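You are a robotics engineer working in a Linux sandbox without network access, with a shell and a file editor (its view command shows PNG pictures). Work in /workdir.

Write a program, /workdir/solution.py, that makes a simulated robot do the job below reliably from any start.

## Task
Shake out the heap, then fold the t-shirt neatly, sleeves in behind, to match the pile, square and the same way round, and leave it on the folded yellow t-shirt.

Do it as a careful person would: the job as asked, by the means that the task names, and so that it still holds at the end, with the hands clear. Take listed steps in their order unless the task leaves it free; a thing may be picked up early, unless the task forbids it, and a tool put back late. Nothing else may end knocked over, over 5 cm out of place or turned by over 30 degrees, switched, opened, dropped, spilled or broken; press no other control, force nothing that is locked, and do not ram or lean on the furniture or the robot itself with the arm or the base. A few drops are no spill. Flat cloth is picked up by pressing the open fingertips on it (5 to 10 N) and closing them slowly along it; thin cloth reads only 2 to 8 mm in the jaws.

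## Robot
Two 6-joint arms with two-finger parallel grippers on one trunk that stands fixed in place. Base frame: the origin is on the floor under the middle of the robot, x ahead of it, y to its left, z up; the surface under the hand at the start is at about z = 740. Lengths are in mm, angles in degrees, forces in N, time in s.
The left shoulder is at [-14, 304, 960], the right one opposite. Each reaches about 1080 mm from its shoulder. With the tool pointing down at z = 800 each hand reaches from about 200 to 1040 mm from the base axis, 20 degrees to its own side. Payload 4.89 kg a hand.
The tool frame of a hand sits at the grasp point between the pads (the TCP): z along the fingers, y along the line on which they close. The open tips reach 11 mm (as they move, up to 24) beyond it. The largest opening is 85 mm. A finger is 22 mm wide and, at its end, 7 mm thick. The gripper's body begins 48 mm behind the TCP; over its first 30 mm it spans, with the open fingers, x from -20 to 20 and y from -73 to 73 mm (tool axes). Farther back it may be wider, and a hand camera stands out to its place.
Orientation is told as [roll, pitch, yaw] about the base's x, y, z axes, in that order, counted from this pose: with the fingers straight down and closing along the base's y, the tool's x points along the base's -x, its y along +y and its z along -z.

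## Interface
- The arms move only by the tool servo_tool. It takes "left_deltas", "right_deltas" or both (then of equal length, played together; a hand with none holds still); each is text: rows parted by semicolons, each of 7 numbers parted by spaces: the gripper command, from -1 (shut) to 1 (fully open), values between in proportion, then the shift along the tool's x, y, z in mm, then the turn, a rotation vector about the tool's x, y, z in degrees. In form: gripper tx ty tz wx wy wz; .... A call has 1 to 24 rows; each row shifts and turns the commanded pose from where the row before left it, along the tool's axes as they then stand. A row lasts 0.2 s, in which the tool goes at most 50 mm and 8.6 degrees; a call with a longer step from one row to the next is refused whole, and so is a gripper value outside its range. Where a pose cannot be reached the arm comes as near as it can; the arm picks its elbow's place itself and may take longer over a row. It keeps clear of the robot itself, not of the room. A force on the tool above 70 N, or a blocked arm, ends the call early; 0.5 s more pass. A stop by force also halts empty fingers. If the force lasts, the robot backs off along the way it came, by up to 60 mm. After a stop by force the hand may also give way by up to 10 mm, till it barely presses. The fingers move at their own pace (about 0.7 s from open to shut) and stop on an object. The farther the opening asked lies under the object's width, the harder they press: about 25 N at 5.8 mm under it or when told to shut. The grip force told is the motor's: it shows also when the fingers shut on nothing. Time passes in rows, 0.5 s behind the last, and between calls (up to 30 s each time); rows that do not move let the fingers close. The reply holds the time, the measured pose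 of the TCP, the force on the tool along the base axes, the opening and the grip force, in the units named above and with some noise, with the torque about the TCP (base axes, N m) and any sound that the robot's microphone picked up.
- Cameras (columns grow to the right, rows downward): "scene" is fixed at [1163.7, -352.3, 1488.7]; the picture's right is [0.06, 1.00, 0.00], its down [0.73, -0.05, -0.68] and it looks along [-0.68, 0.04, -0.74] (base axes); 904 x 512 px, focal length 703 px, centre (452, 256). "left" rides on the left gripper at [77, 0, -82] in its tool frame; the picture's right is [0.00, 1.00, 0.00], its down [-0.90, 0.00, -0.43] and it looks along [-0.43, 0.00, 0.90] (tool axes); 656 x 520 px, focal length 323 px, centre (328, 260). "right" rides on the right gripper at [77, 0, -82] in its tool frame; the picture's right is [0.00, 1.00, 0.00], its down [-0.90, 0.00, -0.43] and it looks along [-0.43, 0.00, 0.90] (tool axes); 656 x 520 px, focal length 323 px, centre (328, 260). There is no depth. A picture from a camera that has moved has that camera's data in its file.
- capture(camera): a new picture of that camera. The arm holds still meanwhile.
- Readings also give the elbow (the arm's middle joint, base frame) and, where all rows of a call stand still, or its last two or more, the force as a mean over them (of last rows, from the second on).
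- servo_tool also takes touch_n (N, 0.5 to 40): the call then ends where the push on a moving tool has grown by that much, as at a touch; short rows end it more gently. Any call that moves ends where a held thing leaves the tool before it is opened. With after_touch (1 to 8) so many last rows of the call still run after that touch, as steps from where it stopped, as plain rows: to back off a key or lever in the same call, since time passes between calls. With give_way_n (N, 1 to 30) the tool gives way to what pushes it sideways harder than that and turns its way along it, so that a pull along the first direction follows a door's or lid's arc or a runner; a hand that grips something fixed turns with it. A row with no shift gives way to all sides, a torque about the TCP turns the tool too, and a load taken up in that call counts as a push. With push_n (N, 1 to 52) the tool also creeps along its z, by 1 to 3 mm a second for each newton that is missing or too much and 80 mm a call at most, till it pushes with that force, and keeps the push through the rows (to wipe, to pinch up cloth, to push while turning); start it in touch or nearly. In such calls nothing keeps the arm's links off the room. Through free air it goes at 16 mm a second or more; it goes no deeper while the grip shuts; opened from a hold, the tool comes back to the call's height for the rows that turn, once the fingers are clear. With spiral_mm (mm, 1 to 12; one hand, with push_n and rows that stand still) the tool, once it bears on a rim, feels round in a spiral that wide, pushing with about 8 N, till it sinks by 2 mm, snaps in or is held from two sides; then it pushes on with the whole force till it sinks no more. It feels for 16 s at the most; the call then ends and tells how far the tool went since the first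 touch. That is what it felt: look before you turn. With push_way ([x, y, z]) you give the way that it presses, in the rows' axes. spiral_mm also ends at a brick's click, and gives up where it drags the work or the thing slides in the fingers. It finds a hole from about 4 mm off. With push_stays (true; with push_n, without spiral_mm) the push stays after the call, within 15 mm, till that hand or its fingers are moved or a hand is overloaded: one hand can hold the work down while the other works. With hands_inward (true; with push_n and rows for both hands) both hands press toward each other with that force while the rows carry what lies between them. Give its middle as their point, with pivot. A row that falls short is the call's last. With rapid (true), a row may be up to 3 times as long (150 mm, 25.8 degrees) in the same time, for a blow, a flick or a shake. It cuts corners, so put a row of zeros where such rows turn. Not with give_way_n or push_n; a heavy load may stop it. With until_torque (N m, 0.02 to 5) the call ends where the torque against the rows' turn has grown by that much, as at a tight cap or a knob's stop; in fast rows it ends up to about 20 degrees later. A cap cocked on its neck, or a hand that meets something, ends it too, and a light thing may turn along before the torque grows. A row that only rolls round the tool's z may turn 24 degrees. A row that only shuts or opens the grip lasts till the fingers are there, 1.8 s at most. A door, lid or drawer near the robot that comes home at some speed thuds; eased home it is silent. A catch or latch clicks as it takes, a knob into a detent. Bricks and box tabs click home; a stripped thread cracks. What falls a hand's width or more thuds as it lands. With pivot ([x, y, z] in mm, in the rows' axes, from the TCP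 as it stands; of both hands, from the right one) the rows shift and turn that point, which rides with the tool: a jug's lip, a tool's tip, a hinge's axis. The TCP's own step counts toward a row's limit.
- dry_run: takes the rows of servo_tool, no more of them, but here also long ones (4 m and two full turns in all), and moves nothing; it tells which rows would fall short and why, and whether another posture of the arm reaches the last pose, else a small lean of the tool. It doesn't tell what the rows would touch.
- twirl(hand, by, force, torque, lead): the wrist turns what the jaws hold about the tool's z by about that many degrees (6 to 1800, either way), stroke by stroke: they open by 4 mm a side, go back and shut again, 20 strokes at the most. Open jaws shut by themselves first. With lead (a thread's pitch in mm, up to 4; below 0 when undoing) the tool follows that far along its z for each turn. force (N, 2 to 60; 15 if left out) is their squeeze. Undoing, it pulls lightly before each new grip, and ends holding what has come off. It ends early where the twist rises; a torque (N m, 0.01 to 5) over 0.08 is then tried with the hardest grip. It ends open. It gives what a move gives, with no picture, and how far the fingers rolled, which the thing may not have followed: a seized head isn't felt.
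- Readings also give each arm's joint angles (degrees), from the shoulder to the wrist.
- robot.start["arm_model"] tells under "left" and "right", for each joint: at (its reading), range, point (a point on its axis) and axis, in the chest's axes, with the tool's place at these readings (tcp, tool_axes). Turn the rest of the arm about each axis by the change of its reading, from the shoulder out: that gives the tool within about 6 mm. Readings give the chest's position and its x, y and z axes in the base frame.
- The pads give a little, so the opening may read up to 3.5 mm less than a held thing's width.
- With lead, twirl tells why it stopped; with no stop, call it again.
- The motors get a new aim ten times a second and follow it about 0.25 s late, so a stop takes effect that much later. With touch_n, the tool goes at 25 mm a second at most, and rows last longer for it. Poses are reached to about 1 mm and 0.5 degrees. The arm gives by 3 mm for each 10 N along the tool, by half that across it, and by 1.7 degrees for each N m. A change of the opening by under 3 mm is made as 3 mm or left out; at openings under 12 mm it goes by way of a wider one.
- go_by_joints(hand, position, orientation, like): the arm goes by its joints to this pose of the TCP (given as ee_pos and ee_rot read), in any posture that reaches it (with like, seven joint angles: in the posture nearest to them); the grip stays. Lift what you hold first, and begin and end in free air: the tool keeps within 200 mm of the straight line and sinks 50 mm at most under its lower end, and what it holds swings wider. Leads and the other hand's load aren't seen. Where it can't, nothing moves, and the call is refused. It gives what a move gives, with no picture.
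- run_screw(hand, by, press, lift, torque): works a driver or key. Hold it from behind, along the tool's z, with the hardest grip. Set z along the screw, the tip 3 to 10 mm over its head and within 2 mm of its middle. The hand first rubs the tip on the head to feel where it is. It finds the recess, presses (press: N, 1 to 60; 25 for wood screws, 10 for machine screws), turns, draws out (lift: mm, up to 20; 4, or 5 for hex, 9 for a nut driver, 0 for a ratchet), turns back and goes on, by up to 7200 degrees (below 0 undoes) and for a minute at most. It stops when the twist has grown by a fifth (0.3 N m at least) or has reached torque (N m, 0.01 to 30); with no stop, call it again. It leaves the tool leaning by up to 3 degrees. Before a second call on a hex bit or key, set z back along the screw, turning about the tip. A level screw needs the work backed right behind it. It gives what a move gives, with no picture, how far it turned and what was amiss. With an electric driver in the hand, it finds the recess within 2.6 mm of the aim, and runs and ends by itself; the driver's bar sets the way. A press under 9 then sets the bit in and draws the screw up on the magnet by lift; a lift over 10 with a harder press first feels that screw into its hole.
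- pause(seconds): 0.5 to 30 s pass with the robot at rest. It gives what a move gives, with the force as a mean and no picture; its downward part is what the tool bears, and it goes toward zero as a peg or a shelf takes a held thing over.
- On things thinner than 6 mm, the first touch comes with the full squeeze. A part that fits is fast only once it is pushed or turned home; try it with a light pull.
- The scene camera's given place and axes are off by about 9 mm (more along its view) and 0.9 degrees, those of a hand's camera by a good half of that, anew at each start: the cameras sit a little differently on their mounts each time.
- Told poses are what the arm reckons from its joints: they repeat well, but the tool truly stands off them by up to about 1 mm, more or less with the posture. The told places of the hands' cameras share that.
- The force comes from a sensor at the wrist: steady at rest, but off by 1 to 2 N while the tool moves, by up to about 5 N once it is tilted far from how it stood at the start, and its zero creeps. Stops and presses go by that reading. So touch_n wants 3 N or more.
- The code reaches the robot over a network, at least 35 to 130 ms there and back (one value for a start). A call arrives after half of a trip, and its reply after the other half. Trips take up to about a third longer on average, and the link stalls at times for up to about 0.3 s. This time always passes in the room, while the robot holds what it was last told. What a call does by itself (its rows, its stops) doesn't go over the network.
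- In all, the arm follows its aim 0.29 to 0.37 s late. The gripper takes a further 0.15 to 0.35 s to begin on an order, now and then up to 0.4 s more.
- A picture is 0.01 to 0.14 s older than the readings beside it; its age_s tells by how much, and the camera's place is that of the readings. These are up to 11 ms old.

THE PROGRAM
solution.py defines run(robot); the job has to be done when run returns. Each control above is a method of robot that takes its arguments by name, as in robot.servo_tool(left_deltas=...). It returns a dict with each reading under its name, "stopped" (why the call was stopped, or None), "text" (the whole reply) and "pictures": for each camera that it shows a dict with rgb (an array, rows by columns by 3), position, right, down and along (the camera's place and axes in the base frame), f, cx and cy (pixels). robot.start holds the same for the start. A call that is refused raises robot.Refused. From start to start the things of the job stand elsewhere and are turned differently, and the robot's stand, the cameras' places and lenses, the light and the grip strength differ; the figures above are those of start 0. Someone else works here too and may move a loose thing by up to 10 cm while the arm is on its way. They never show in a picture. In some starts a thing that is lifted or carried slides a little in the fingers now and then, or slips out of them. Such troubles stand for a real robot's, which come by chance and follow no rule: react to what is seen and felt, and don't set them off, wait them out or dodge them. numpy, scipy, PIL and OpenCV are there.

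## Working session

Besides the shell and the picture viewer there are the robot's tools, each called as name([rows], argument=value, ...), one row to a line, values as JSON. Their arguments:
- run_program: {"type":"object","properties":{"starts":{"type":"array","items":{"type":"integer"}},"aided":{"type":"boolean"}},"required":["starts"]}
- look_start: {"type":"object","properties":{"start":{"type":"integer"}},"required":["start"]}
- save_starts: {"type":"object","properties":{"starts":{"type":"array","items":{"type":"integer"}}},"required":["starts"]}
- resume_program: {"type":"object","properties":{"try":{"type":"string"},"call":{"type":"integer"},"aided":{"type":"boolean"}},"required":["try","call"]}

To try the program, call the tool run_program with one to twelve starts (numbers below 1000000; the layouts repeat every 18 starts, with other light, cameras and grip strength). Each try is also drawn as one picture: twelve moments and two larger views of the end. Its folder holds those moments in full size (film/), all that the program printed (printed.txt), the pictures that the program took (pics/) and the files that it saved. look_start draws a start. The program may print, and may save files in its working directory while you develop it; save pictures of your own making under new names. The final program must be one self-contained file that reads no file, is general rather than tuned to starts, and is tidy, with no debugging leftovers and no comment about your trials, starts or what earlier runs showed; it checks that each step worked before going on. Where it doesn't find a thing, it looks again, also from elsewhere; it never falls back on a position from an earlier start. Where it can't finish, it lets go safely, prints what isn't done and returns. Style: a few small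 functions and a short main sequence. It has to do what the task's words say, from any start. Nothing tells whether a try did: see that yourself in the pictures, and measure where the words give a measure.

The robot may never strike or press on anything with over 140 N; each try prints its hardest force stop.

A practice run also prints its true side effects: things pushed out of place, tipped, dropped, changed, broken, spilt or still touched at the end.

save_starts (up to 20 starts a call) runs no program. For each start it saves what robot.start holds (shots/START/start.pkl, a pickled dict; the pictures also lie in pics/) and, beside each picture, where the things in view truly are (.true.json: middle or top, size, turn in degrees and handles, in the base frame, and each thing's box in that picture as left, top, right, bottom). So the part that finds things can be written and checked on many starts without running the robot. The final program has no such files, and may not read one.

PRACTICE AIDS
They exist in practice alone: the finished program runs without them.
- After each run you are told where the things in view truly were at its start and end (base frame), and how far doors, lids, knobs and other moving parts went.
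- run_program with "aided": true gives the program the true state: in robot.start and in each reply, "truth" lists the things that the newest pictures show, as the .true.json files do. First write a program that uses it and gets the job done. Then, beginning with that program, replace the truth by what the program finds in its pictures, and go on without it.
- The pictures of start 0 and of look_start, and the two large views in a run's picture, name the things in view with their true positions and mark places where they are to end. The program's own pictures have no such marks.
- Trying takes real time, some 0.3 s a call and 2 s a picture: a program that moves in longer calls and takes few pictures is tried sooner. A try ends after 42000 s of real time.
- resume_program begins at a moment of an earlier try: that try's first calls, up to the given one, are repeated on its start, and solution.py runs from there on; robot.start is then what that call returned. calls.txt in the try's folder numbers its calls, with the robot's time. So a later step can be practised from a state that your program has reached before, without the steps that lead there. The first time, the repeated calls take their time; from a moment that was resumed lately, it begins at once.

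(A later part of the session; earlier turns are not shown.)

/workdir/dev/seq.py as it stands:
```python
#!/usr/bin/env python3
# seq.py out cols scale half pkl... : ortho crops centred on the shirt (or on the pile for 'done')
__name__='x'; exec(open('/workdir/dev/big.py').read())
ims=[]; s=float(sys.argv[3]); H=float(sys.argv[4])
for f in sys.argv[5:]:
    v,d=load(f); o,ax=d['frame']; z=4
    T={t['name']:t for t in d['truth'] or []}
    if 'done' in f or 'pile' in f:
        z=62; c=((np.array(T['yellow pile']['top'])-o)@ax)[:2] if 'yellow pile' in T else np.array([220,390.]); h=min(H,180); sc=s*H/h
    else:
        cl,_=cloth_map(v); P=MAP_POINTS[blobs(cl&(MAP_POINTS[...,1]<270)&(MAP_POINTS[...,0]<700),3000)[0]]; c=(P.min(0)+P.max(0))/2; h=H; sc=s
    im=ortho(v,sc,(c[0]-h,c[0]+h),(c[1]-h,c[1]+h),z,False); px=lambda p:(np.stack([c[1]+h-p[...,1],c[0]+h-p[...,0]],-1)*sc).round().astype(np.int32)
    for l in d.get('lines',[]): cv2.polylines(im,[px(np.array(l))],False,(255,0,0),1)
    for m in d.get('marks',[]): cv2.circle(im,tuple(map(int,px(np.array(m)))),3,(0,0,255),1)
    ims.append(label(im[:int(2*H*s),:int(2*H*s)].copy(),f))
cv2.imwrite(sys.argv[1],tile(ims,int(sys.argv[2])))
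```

View /workdir/dev/v.png

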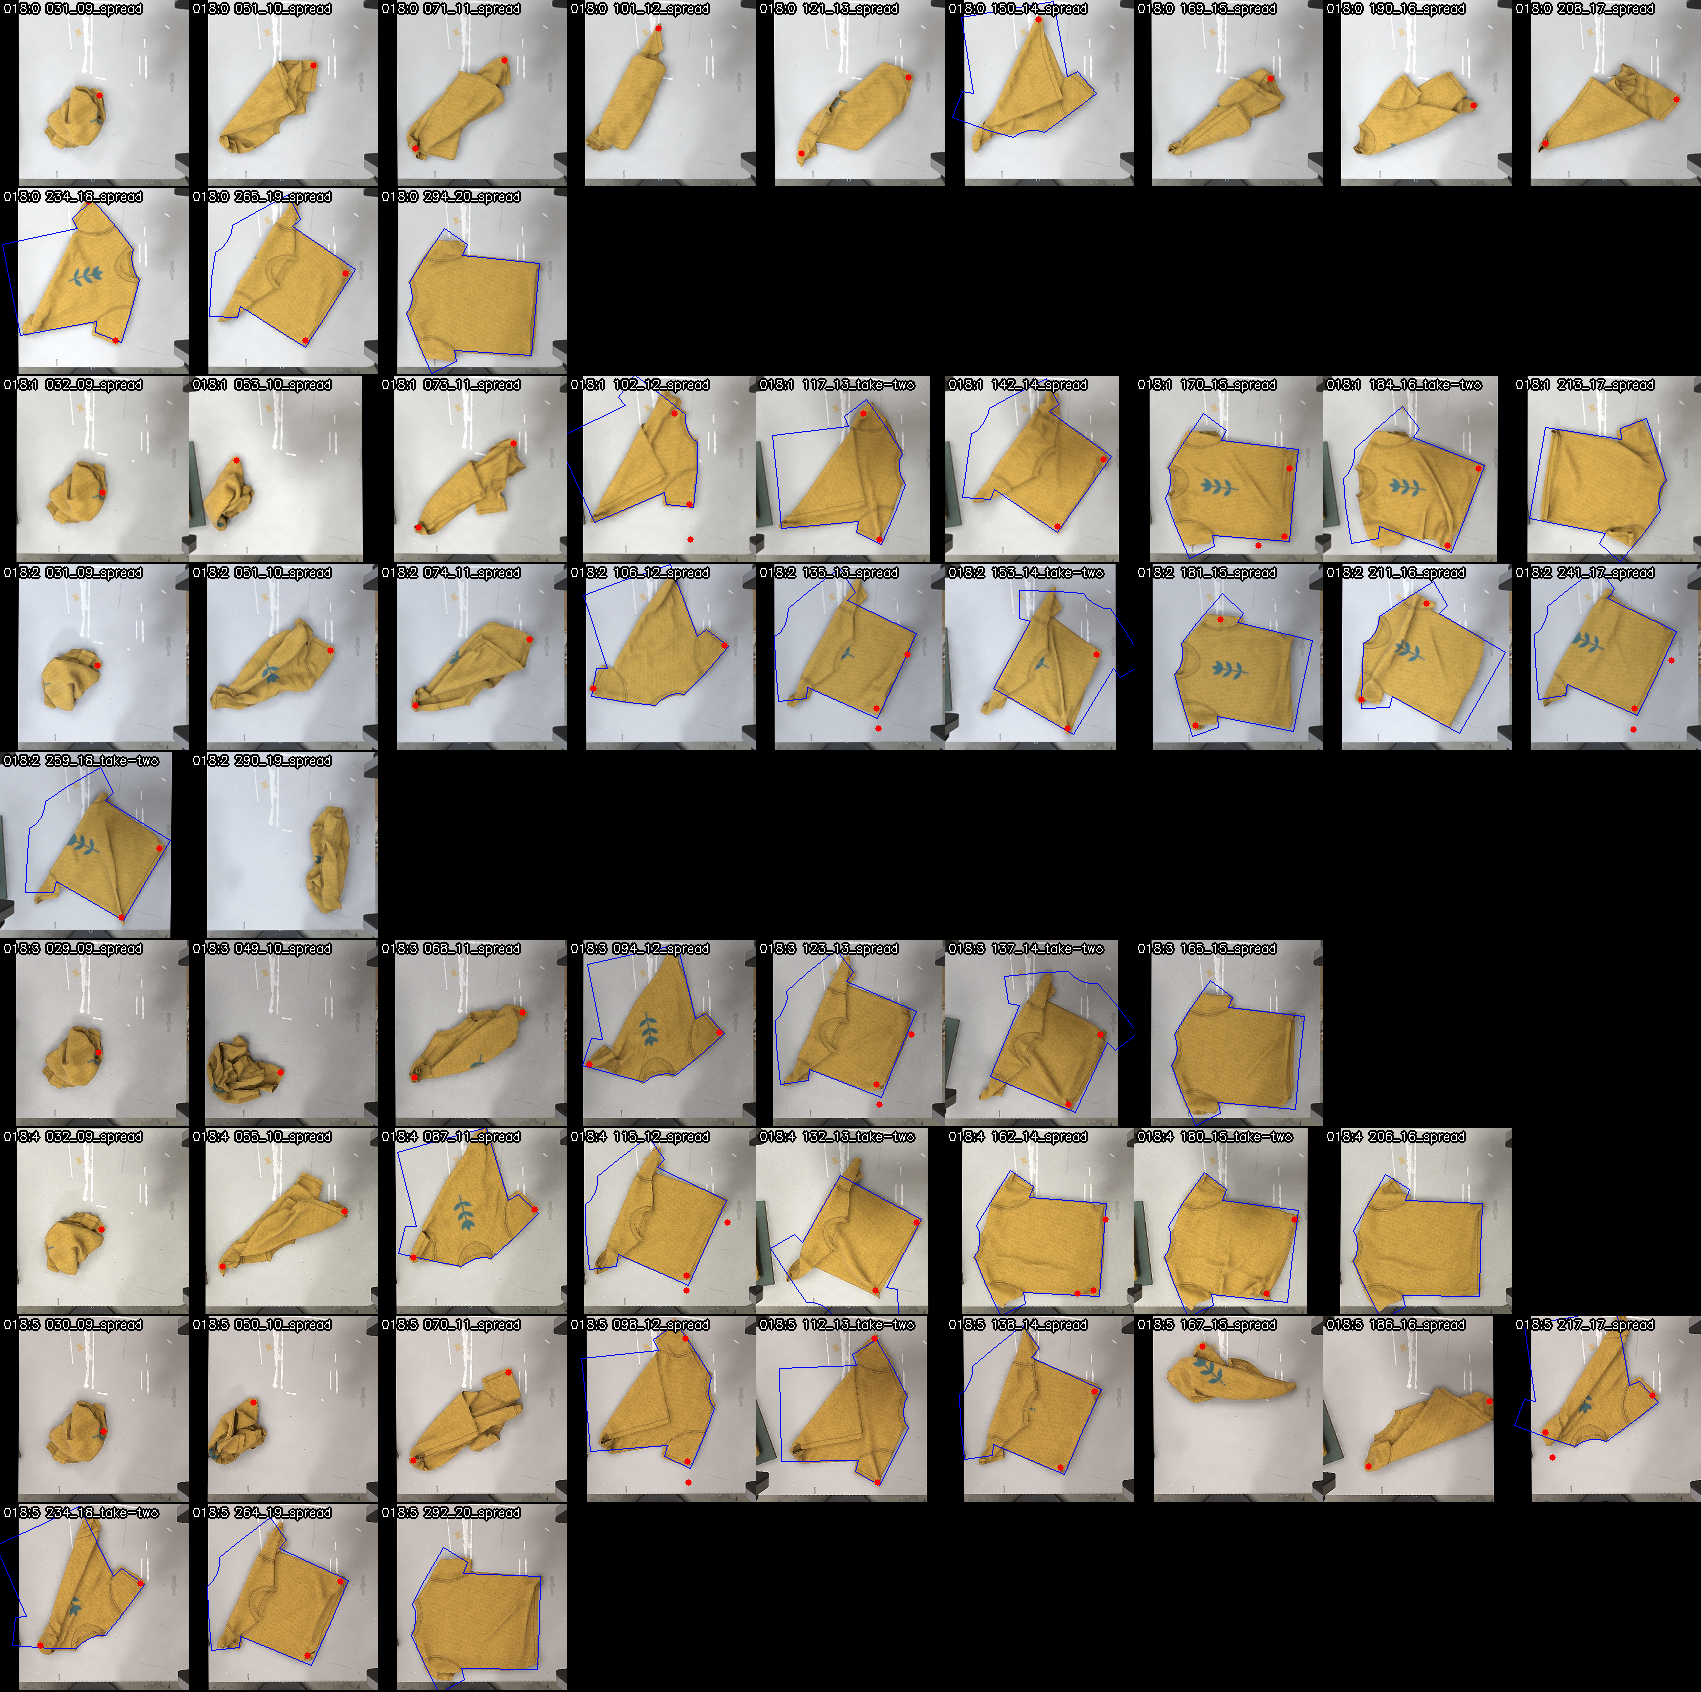

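View /workdir/dev/v2.png

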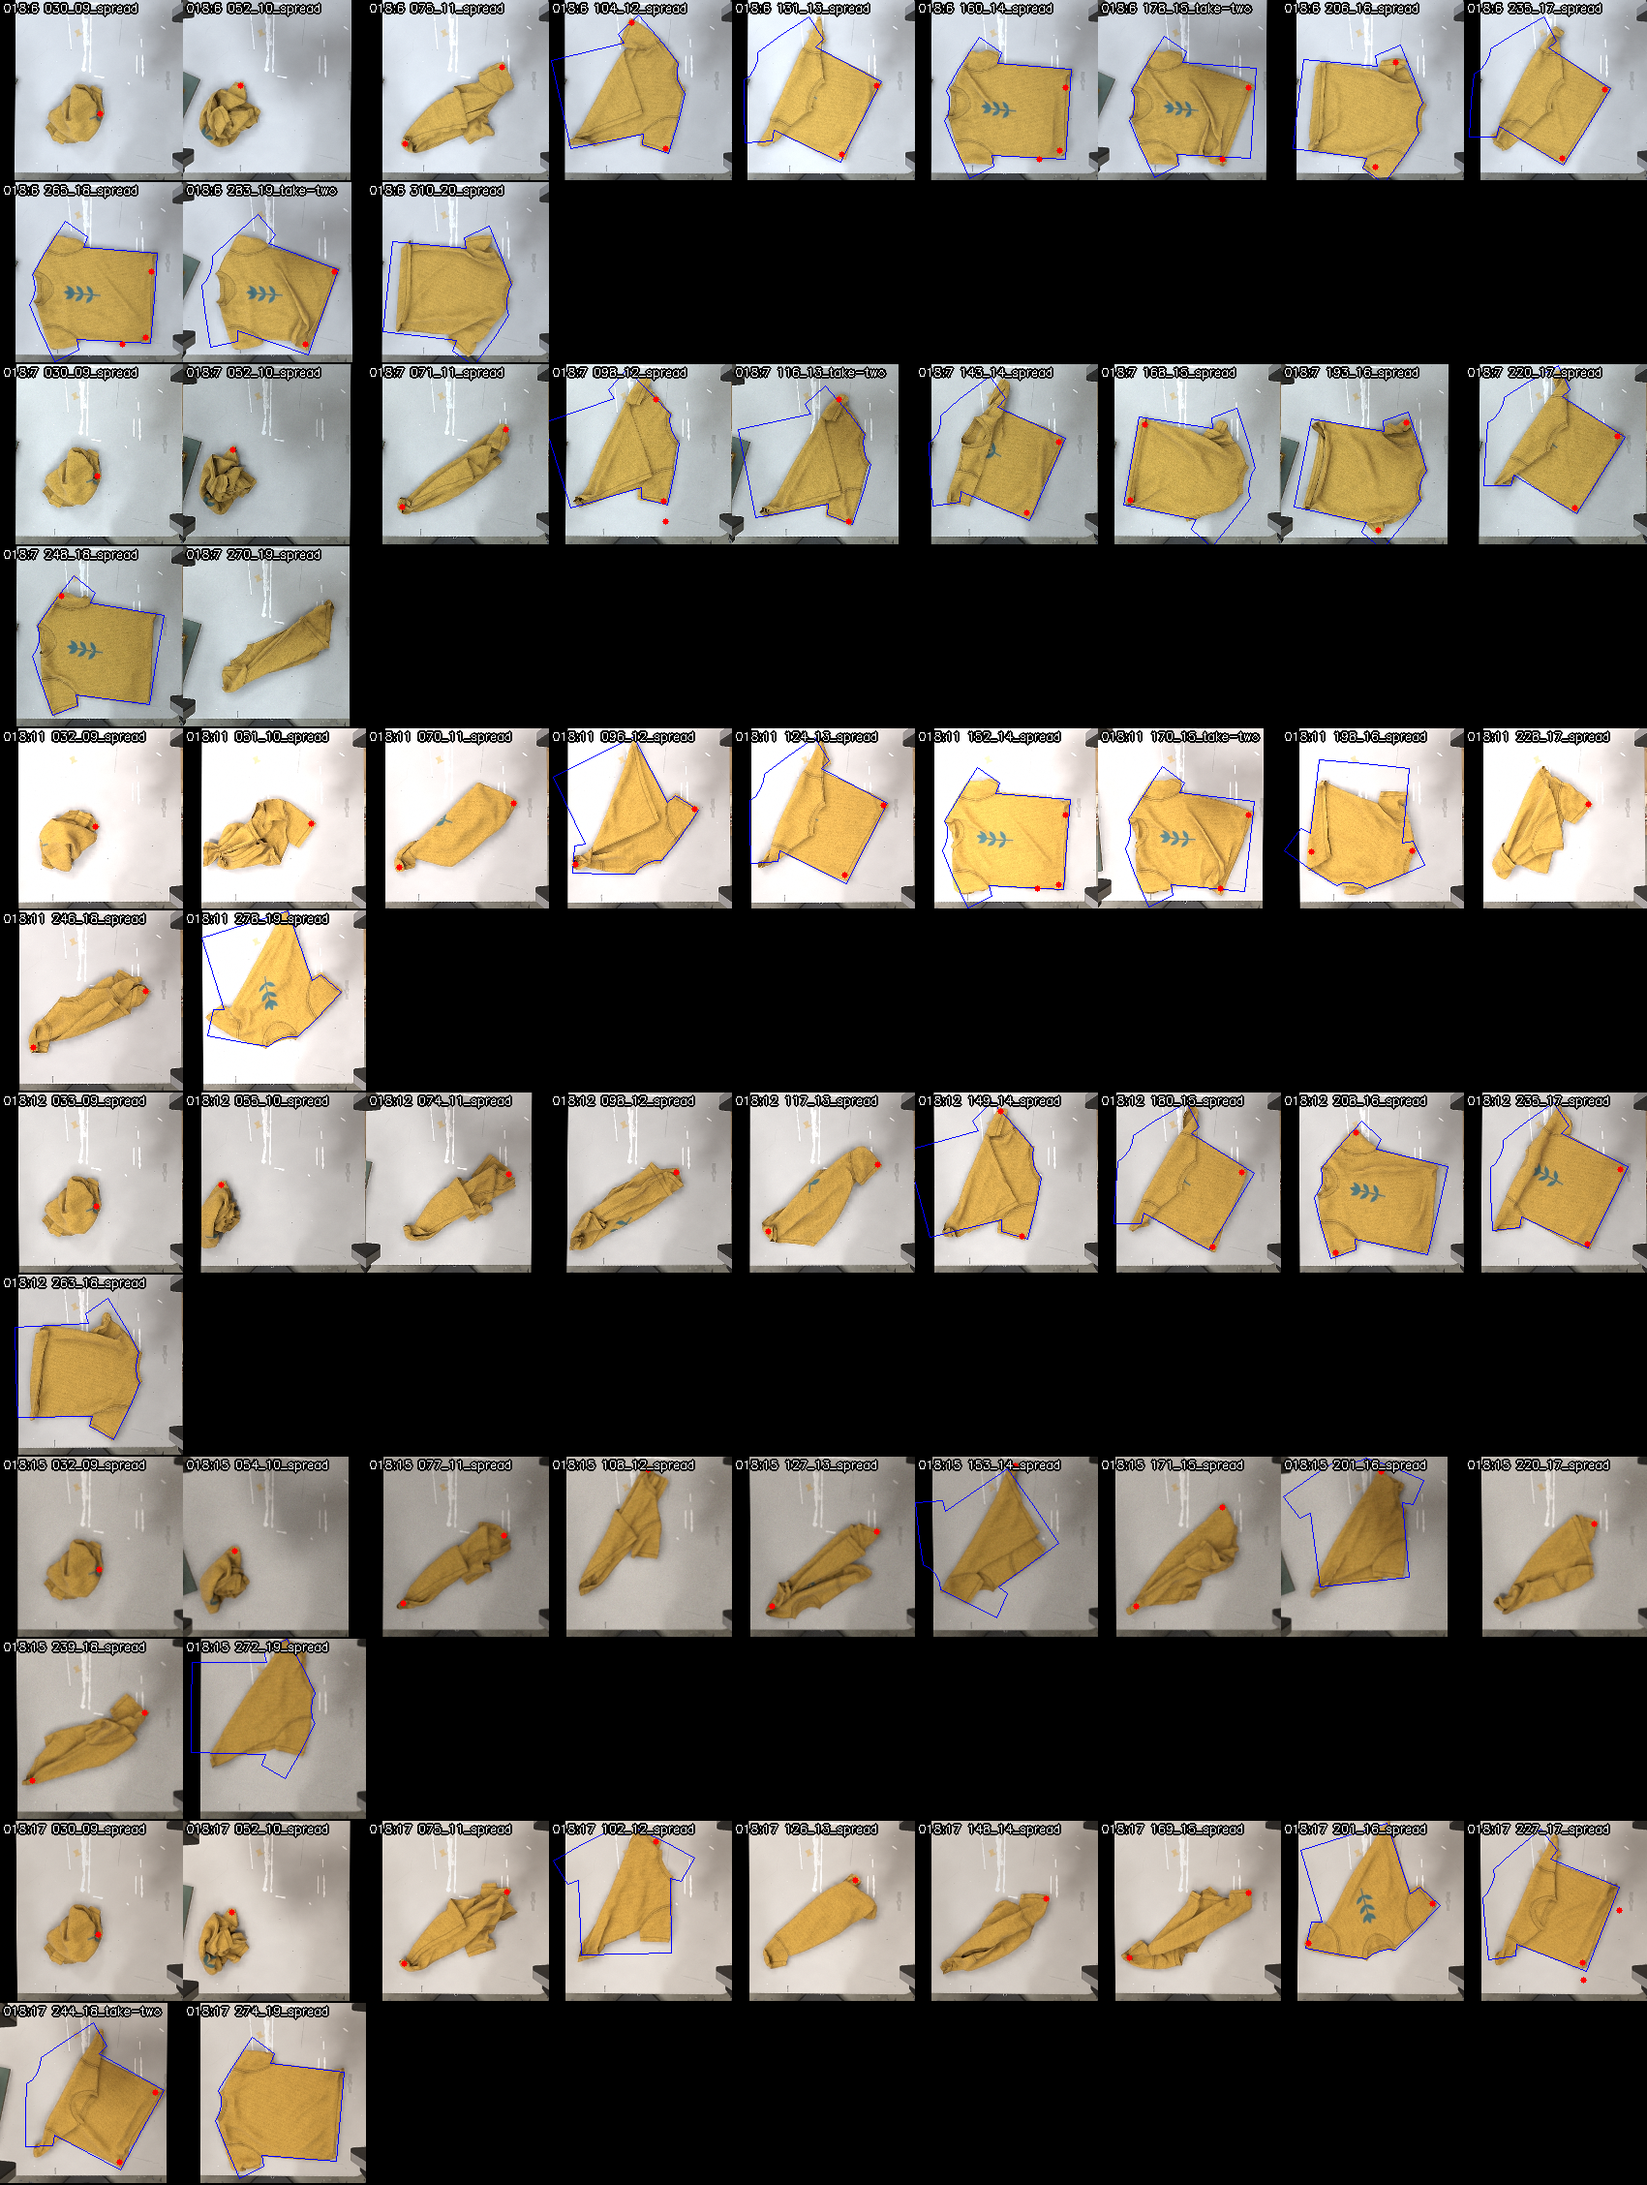

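```bash
cd /workdir && for s in 0 3 4 5 17; do echo == $s; grep -v TRUE runs/018_start$s/log.txt | sed -n '/look fold /,$p' | cut -c1-330 | sed 's/| l .*| r/| r/'; done; echo; for s in 0 1 2 3 4 5 6 7 11 12; do grep pinched runs/018_start$s/log.txt | head -2 | sed 's/| l .*| r/| r/'; done; grep -n "def spread" -A28 dev/p3.py
```

```text
== 0
look fold      #148 t=296.3 wall=2817 | r [206. -74. 432.] F[ 0.9 -0.1  0.4] w84.8
SHIRT A139 hem0.8 side1.0 top1.00  HEM NECK FLAT
look fold_flap #150 t=297.6 wall=2818 | r [207. -76. 430.] F[0.6 0.2 0.2] w84.8
pose [207.3 -13.  355.1] widths [[-160.0, 155.0], [-161.0, 159.0], [-162.0, 159.0], [-190.0, 205.0], [-148.0, 156.0]]
pinched        #153 t=302.6 wall=2833 | r [  48. -191.   31.] F[1.1 0.1 0.8] w1.9
look fold_flap #158 t=310.4 wall=2857 | r [207. -76. 430.] F[ 0.8 -0.4  0. ] w85.1
pose [201.7 -17.8 355.1] widths [[-82.0, 163.0], [-87.0, 163.0], [-94.0, 163.0], [-165.0, 209.0], [-117.0, 164.0]]
pinched        #161 t=316.0 wall=2878 | r [55. 83. 27.] F[1.8 0.2 5.9] w3.5
look fold_flap #166 t=323.6 wall=2911 | r [201. -79. 430.] F[ 0.8  0.1 -0.1] w85.1
pose [201.2 -17.7 355.1] widths [[-82.0, 163.0], [-88.0, 164.0], [-97.0, 164.0], [-96.0, 209.0], [-87.0, 163.0]]
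look fold_flap #168 t=325.0 wall=2912 | r [201. -79. 430.] F[ 0.6 -0.3  0.1] w85.1
pose [201.3 -17.7 355.1] widths [[-81.0, 163.0], [-89.0, 164.0], [-97.0, 164.0], [-96.0, 209.0], [-87.0, 163.0]]
pinched        #171 t=330.4 wall=2933 | r [ 337. -230.   27.] F[-0.4 -0.1  6.9] w3.2
   #174 servo_tool ['hooked', 'fold_over', 'hooked'] rows 5 took 1.4  right hand out of reach, approached as far as the arm can: row 4 (row 4: the arm would meet the robot's body; short by 31.0 mm and 0.0 degrees)
   #175 servo_tool ['hooked', 'must', 'look_down'] rows 6 took 0.9  right hand out of reach, approached as far as the arm can: row 1 (row 1: the arm would meet the robot's body; short by 35.0 mm and 0.0 degrees)
TROUBLE Trouble a pose was out of reach ['must', 'look_down', 'see_shirt', 'see_again']
trouble        #175 t=336.4 wall=2968 | r [ 152. -213.   39.] F[-0.1 -0.   0.4] w22.1
== 3
look fold      #92 t=167.2 wall=1702 | r [ 206. -104.  431.] F[-0.4 -0.   0.3] w85.0
SHIRT A130 hem0.0 side0.8 top1.00   NECK FLAT
look fold_flap #94 t=168.6 wall=1704 | r [ 204. -106.  431.] F[-0.1  0.4  0.3] w85.0
pose [204.9 -43.  354.1] widths [[-135.0, 160.0], [-157.0, 158.0], [-159.0, 159.0], [-203.0, 197.0], [-152.0, 145.0]]
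TROUBLE Missed the fingers closed on nothing ['pinch', 'fold_over', 'fold_flap', 'until_gripped']
trouble        #99 t=176.8 wall=1759 | r [  58. -194.  104.] F[-0.2 -0.5  1. ] w49.5
look fold_flap #101 t=178.5 wall=1761 | r [ 205. -104.  430.] F[-0.6  0.6 -0.1] w85.0
pose [204.9 -42.9 354.1] widths [[-140.0, 156.0], [-155.0, 156.0], [-160.0, 158.0], [-203.0, 197.0], [-155.0, 143.0]]
TROUBLE Missed the fingers closed on nothing ['pinch', 'fold_over', 'fold_flap', 'until_gripped']
trouble        #106 t=187.0 wall=1817 | r [  67. -201.  103.] F[ 0.  -0.1  0.7] w49.9
look fold_flap #108 t=188.7 wall=1818 | r [ 207. -105.  430.] F[-0.7  0.6  0.1] w84.6
pose [205.4 -42.3 354.1] widths [[-143.0, 155.0], [-158.0, 154.0], [-160.0, 157.0], [-205.0, 196.0], [-154.0, 142.0]]
TROUBLE Missed the fingers closed on nothing ['pinch', 'fold_over', 'fold_flap', 'until_gripped']
trouble        #113 t=197.1 wall=1871 | r [  67. -201.  103.] F[-0.3 -0.3  0.9] w49.9
TROUBLE Trouble the fingers got no hold of the cloth ['until_gripped', 'fold', 'attempt', 'keep_trying']
trouble        #113 t=197.1 wall=1871 | r [  67. -201.  103.] F[-0.3 -0.3  0.9] w49.9
== 4
look fold      #105 t=209.1 wall=1797 | r [191. -76. 431.] F[-0.3  0.4 -0.7] w85.2
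SHIRT A137 hem0.9 side1.0 top0.67  HEM NECK FLAT
look fold_flap #107 t=211.4 wall=1799 | r [193. -77. 429.] F[-1.3  1.4 -0.1] w85.2
pose [192.8 -14.1  -1.8] widths [[-154.0, 151.0], [-157.0, 157.0], [-158.0, 160.0], [-190.0, 231.0], [-161.0, 154.0]]
pinched        #110 t=217.2 wall=1829 | r [  48. -196.   31.] F[-1.  -1.1 -0.5] w1.6
look fold_flap #115 t=225.0 wall=1877 | r [192. -76. 429.] F[-0.9  0.8 -1.5] w85.2
pose [189.6 -16.6  -1.8] widths [[-82.0, 151.0], [-86.0, 157.0], [-90.0, 159.0], [-190.0, 232.0], [-124.0, 153.0]]
pinched        #118 t=230.6 wall=1914 | r [16. 68. 28.] F[0.8 1.2 7.3] w3.1
look fold_flap #123 t=238.4 wall=1971 | r [189. -78. 429.] F[-1.   0.4 -1.3] w85.2
pose [190.7 -16.4  -1.8] widths [[-84.0, 150.0], [-93.0, 157.0], [-92.0, 159.0], [-91.0, 231.0], [-87.0, 152.0]]
look fold_flap #125 t=239.8 wall=1972 | r [191. -79. 430.] F[-1.3  0.6 -1.2] w85.2
pose [191.2 -16.2  -1.8] widths [[-84.0, 150.0], [-93.0, 156.0], [-92.0, 159.0], [-91.0, 231.0], [-87.0, 153.0]]
pinched        #128 t=245.4 wall=2007 | r [ 326. -224.   27.] F[-0.   0.4  5.4] w2.9
   #131 servo_tool ['hooked', 'fold_over', 'hooked'] rows 4 took 1.3  right hand out of reach, approached as far as the arm can: row 3 (row 3: the arm would meet the robot's body; short by 12.0 mm and 0.0 degrees)
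   #132 servo_tool ['hooked', 'must', 'look_down'] rows 6 took 0.9  right hand out of reach, approached as far as the arm can: row 1 (row 1: the arm would meet the robot's body; short by 24.0 mm and 0.0 degrees)
TROUBLE Trouble a pose was out of reach ['must', 'look_down', 'see_shirt', 'see_again']
trouble        #132 t=251.5 wall=2062 | r [ 154. -218.   59.] F[-0.1  3.3 -0.4] w22.1
== 5
look fold      #151 t=295.3 wall=2821 | r [200. -86. 430.] F[-0.7  0.   1.5] w85.3
SHIRT A136 hem0.9 side0.9 top0.89  HEM NECK FLAT
look fold_flap #153 t=296.9 wall=2822 | r [201. -87. 430.] F[-0.9 -0.2  1.3] w85.3
pose [200.7 -23.6  -1.3] widths [[-146.0, 153.0], [-159.0, 160.0], [-158.0, 164.0], [-199.0, 209.0], [-159.0, 124.0]]
pinched        #156 t=302.6 wall=2838 | r [  62. -204.   30.] F[0.  0.3 1.4] w2.0
look fold_flap #161 t=310.7 wall=2864 | r [201. -85. 430.] F[-0.8 -0.8  1.3] w85.3
pose [198.8 -24.9  -1.3] widths [[-87.0, 156.0], [-95.0, 162.0], [-101.0, 166.0], [-182.0, 210.0], [-128.0, 126.0]]
pinched        #164 t=316.7 wall=2886 | r [27. 54. 27.] F[0.9 0.2 7.4] w2.3
look fold_flap #169 t=324.9 wall=2918 | r [199. -86. 429.] F[-1.2 -0.3  0.8] w84.7
pose [197.7 -25.4  -1.3] widths [[-86.0, 156.0], [-98.0, 162.0], [-108.0, 167.0], [-109.0, 212.0], [-94.0, 129.0]]
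pinched        #172 t=330.5 wall=2940 | r [97.  9. 28.] F[0.4 0.2 8. ] w3.5
look fold_flap #177 t=337.9 wall=2972 | r [197. -88. 430.] F[-1.4  0.1  0.9] w85.3
pose [188.8 -26.9  -1.3] widths [[-80.0, 165.0], [-93.0, 168.0], [-100.0, 171.0], [-100.0, 217.0], [-92.0, 134.0]]
pinched        #180 t=343.6 wall=2994 | r [ 340. -227.   28.] F[-1.2  0.2  7.1] w3.2
   #183 servo_tool ['hooked', 'fold_over', 'hooked'] rows 4 took 1.2  right hand out of reach, approached as far as the arm can: row 2 (row 2: the arm would meet the robot's body; short by 6.0 mm and 0.0 degrees)
   #184 servo_tool ['hooked', 'must', 'look_down'] rows 6 took 1.0  right hand out of reach, approached as far as the arm can: row 1 (row 1: the arm would meet the robot's body; short by 37.0 mm and 0.0 degrees)
TROUBLE Trouble a pose was out of reach ['must', 'look_down', 'see_shirt', 'see_again']
trouble        #184 t=349.7 wall=3028 | r [ 154. -223.   37.] F[ 0.6  1.1 -0.2] w22.0
== 17
look fold      #133 t=276.4 wall=2711 | r [221. -93. 430.] F[ 0.1 -0.2  1.8] w85.1
SHIRT A136 hem0.9 side0.9 top0.89  HEM NECK FLAT
look fold_flap #135 t=277.9 wall=2712 | r [220. -92. 430.] F[ 0.4 -0.3  1.5] w85.1
pose [220.7 -29.4 354.7] widths [[-150.0, 160.0], [-158.0, 158.0], [-159.0, 160.0], [-210.0, 200.0], [-163.0, 140.0]]
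TROUBLE Missed the fingers closed on nothing ['pinch', 'fold_over', 'fold_flap', 'until_gripped']
trouble        #140 t=287.2 wall=2746 | r [  73. -203.  103.] F[ 0.3 -0.4  0.6] w50.0
look fold_flap #142 t=288.9 wall=2747 | r [222. -92. 429.] F[-0.1  0.2  1. ] w84.8
pose [220.7 -28.3 354.7] widths [[-152.0, 155.0], [-159.0, 157.0], [-160.0, 159.0], [-212.0, 200.0], [-159.0, 138.0]]
TROUBLE Missed the fingers closed on nothing ['pinch', 'fold_over', 'fold_flap', 'until_gripped']
trouble        #147 t=297.7 wall=2779 | r [  74. -205.  103.] F[-0.1  0.2  1. ] w49.7
look fold_flap #149 t=299.4 wall=2780 | r [223. -90. 429.] F[0.3 0.  1.2] w85.1
pose [226.5 -29.1 354.7] widths [[-166.0, 139.0], [-171.0, 144.0], [-170.0, 148.0], [-220.0, 193.0], [-170.0, 123.0]]
TROUBLE Missed the fingers closed on nothing ['pinch', 'fold_over', 'fold_flap', 'until_gripped']
trouble        #154 t=308.1 wall=2811 | r [  70. -207.  102.] F[ 0.3 -0.4  0.8] w50.0
TROUBLE Trouble the fingers got no hold of the cloth ['until_gripped', 'fold', 'attempt', 'keep_trying']
trouble        #154 t=308.1 wall=2811 | r [  70. -207.  102.] F[ 0.3 -0.4  0.8] w50.0

pinched        #25 t=38.4 wall=102 | r [274. -40.  28.] F[-1.3 -1.3  8.6] w5.8
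pinched        #34 t=58.8 wall=333 | r [ 374. -124.   26.] F[ 1.1 -0.4  7.1] w4.5
pinched        #25 t=39.7 wall=137 | r [202. -51.  32.] F[-2.4 -0.4  8.3] w6.8
pinched        #34 t=60.4 wall=477 | r [311. 134.  24.] F[-2.3  0.9  6.6] w4.2
pinched        #25 t=38.4 wall=107 | r [254. -32.  28.] F[-0.8 -0.   8.5] w3.6
pinched        #34 t=60.7 wall=356 | r [ 303. -180.   27.] F[1.1 0.9 6.8] w4.4
pinched        #25 t=36.0 wall=112 | r [217. -38.  29.] F[0.1 0.4 9.2] w6.2
pinched        #34 t=55.9 wall=394 | r [148. -14.  27.] F[-1.1 -1.   9. ] w3.9
pinched        #25 t=42.6 wall=144 | r [255. -48.  27.] F[-2.  -0.4  8.1] w5.2
pinched        #36 t=68.2 wall=430 | r [ 316. -225.   26.] F[-0.2 -0.2  8.2] w4.8
pinched        #25 t=37.1 wall=116 | r [208. -55.  31.] F[ 0.5 -0.1  7.7] w4.3
pinched        #34 t=57.8 wall=432 | r [304.  77.  26.] F[-0.6 -1.8  9.1] w4.3
pinched        #25 t=38.1 wall=124 | r [202. -52.  33.] F[ 0.4 -0.3  8.7] w5.5
pinched        #34 t=62.9 wall=514 | r [299.  93.  26.] F[-0.4  0.1  8.2] w6.8
pinched        #25 t=38.8 wall=152 | r [207. -44.  33.] F[-0.1 -0.8  7.6] w7.2
pinched        #34 t=59.2 wall=459 | r [298. 119.  25.] F[-0.8 -1.3  8. ] w3.1
pinched        #25 t=39.4 wall=95 | r [254. -35.  28.] F[-0.7  0.3  7.6] w4.1
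pinched        #34 t=58.3 wall=310 | r [ 263. -152.   27.] F[0.6 0.7 9.2] w3.7
pinched        #25 t=40.8 wall=152 | r [200. -40.  30.] F[-2.  -0.2  8.3] w6.6
pinched        #34 t=62.2 wall=541 | r [273. 160.  26.] F[-0.3  0.1  8.7] w4.7
193:def spread(a, rounds=12):
194-    shirt = see_shirt(a)
195-    anchor, line, tries, bite = None, None, 0, 13.0
196-    for _ in range(rounds):
197-        report(a, shirt)
198-        if shirt.lies_flat() and not shirt.front_up:
199-            return shirt
200-        if a.state['clock'] > DEADLINE: break
201-        try:
202-            if anchor is None:
203-                anchor, line, tries = shake_by_corner(a, shirt, shirt.farthest(shirt.middle), bite), None, 0
204-            elif shirt.shows_hem():
205-                anchor, line = lay_by_hem(a, shirt, bite + 8)
206-            elif shirt.shows_neck():
207-                anchor, line = lay_by_any(a, shirt, shirt.sleeve_tips(), bite)
208-            elif line is None:
209-                tail = shirt.farthest(anchor)
210-                head = shirt.corner_near(anchor, unit(anchor - tail))
211-                log('kite', np.linalg.norm(tail - head))
212-                if np.linalg.norm(tail - head) > 420 or tries:
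213-                    anchor, line = lay_by_any(a, shirt, [head, tail], bite)
214-                    tries = 0
215-                else:
216-                    anchor, tries = shake_by_corner(a, shirt, tail, bite), 1
217-            else:
218-                apex = shirt.extreme(way(line + 90) * np.sign((shirt.middle - anchor) @ way(line + 90)))
219-                if tries < 2:
220-                    anchor, line = lay_by_any(a, shirt, [shirt.corner_near(anchor, unit(anchor - shirt.middle)), apex], bite)
221-                    tries += 1
```

```bash
cd /workdir && python3 dev/seq.py dev/v.png 7 0.48 245 runs/018_start{0,4,5}/k*fold-flap*.pkl runs/018_start{3,17}/k*fold-flap*.pkl runs/018_start1/k*{fold-,slide,packet,lies}*.pkl; grep -v TRUE runs/018_start1/log.txt | sed -n '/look slide/,$p' | cut -c1-250
```

```text
look slide_nearer #158 t=285.5 wall=2572 | l [-130.  200.  260.] F[-1.3 -0.6 -0.3] w85.1 | r [226. -67. 430.] F[-1.1  0.7  0.3] w85.1
pose [225.6  -4.4 170. ] widths [[-73.0, 88.0], [-89.0, 100.0], [-100.0, 103.0], [-92.0, 109.0], [-81.0, 105.0]]
   #162 servo_tool ['hooked', 'pinch', 'hooked'] rows 2 took 6.0  
pinched        #162 t=296.8 wall=2686 | l [154. 150.  30.] F[-1.6 -0.3  2.7] w4.2 | r [ 110. -105.   29.] F[-0.  -0.3  9.5] w3.4
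look slide_nearer #167 t=303.7 wall=2732 | l [-130.  200.  261.] F[ 0.5 -0.1 -0.9] w85.1 | r [166. -66. 430.] F[-1.8  0.   0.4] w84.7
look fold_in_half #169 t=305.1 wall=2734 | l [-130.  200.  260.] F[ 0.1 -0.2 -0.7] w85.1 | r [158. -58. 430.] F[-1.1  0.   1.1] w84.7
pose [153.8   3.3 179. ] widths [[-76.0, 84.0], [-93.0, 92.0], [-106.0, 99.0], [-99.0, 98.0], [-80.0, 100.0]]
   #173 servo_tool ['hooked', 'pinch', 'hooked'] rows 2 took 3.3  
pinched        #173 t=314.0 wall=2790 | l [ 81. 193.  32.] F[-0.1 -0.2  3.2] w5.3 | r [224. 181.  30.] F[-2.3 -0.3  7.5] w8.0
look attempt   #179 t=326.5 wall=2874 | l [-130.  199.  260.] F[-0.  -0.6 -0.5] w85.1 | r [214. 305. 398.] F[-1.2 -0.2  1. ] w85.1
STACK ['see_pile', 'attempt', 'keep_trying'] [213.  367.1] 9.7 [182.5 222.3] out 2 print 984.0 [ -0.2 -46.3]
look see_packet #181 t=329.3 wall=2876 | l [-131.  200.  260.] F[-0.2 -0.2  0.1] w85.1 | r [152.   2. 331.] F[-1.4  0.   0.5] w85.1
STACK ['see_packet', 'put_on_pile', 'until_gripped'] [150.  -16.3] -91.2 [206.5 228.9] out 3 print 0.0 
pinched        #185 t=338.5 wall=2935 | l [53. 74. 30.] F[-0.4 -0.8  5.1] w6.1 | r [238.  80.  31.] F[-1.8 -0.1  7.8] w5.7
above          #188 t=345.8 wall=3035 | l [211. 460. 290.] F[-1.7 -2.7 -1.2] w5.7 | r [263. 281. 307.] F[-0.4  1.3  0.1] w5.7
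landed         #190 t=348.4 wall=3066 | l [179. 456. 107.] F[-0.4 -1.6  0.1] w5.7 | r [229. 276. 118.] F[-1.1  1.   0.6] w5.7
      ONPILE hem [[67, 50, 1], [22, -44, 1]] slv [[41, 19, 4], [18, 14, 7]] neck [114, 21, -22] corners [[-38, 91, 14], [-39, -93, 29], [121, -56, -3], [98, 98, -16]] thick 67.0
put            #192 t=350.7 wall=3103 | l [ 92. 450.  90.] F[ 0.4 -0.3  1.2] w5.3 | r [124. 259.  87.] F[0.6 1.8 3.4] w5.7
put            #193 t=352.3 wall=3118 | l [ 93. 450.  90.] F[-0.7 -0.3 -0.1] w34.6 | r [124. 259.  87.] F[0.6 1.1 2.9] w34.6
put            #194 t=354.0 wall=3128 | l [ 39. 440. 160.] F[-0.5 -0.1 -0.9] w34.6 | r [ 69. 249. 157.] F[0.4 1.1 3. ] w34.6
look lies_neatly #196 t=355.9 wall=3129 | l [-131.  200.  260.] F[ 0.3 -0.1 -0.3] w84.7 | r [213. 305. 401.] F[-2.5 -0.6  0.9] w84.7
      ONPILE hem [[45, 47, 7], [10, -51, 2]] slv [[14, 20, 7], [-10, 12, 11]] neck [97, 19, 1] corners [[-124, 83, 26], [-106, -111, 26], [119, -34, 7], [74, 94, -6]] thick 43.0
STACK ['see_pile', 'lies_neatly', 'hooked'] [204.6 375.9] 16.9 [209.3 252.5] out 8 print 1488.0 [  3.9 -36.1]
NEAT False
done           #197 t=355.9 wall=3130 | l [-131.  200.  260.] F[ 0.3 -0.1 -0.3] w84.7 | r [213. 305. 401.] F[-2.5 -0.6  0.9] w84.7
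      ONPILE hem [[45, 47, 7], [10, -51, 2]] slv [[14, 20, 7], [-10, 12, 11]] neck [97, 19, 1] corners [[-124, 83, 26], [-106, -111, 26], [119, -34, 7], [74, 94, -6]] thick 43.0
look _neat     #199 t=357.6 wall=3131 | l [-130.  200.  260.] F[-0.9 -0.6 -0.5] w84.7 | r [283. 235. 380.] F[-1.8  0.8  1.1] w84.7
      ONPILE hem [[45, 47, 7], [10, -51, 2]] slv [[14, 20, 7], [-10, 12, 11]] neck [97, 19, 1] corners [[-124, 83, 26], [-106, -111, 26], [119, -34, 7], [74, 94, -6]] thick 43.0
look _neat     #201 t=359.1 wall=3132 | l [-130.  201.  260.] F[-0.7 -0.6 -0.8] w84.7 | r [142. 375. 379.] F[-1.1 -0.3  0.6] w84.7
      ONPILE hem [[45, 47, 7], [10, -51, 2]] slv [[14, 20, 7], [-10, 12, 11]] neck [97, 19, 1] corners [[-124, 83, 26], [-106, -111, 26], [119, -34, 7], [74, 94, -6]] thick 43.0
TROUBLE Trouble the t-shirt does not lie square on the pile ['attempt', 'keep_trying', 'run', 'run']
trouble        #201 t=359.1 wall=3132 | l [-130.  201.  260.] F[-0.7 -0.6 -0.8] w84.7 | r [142. 375. 379.] F[-1.1 -0.3  0.6] w84.7
```

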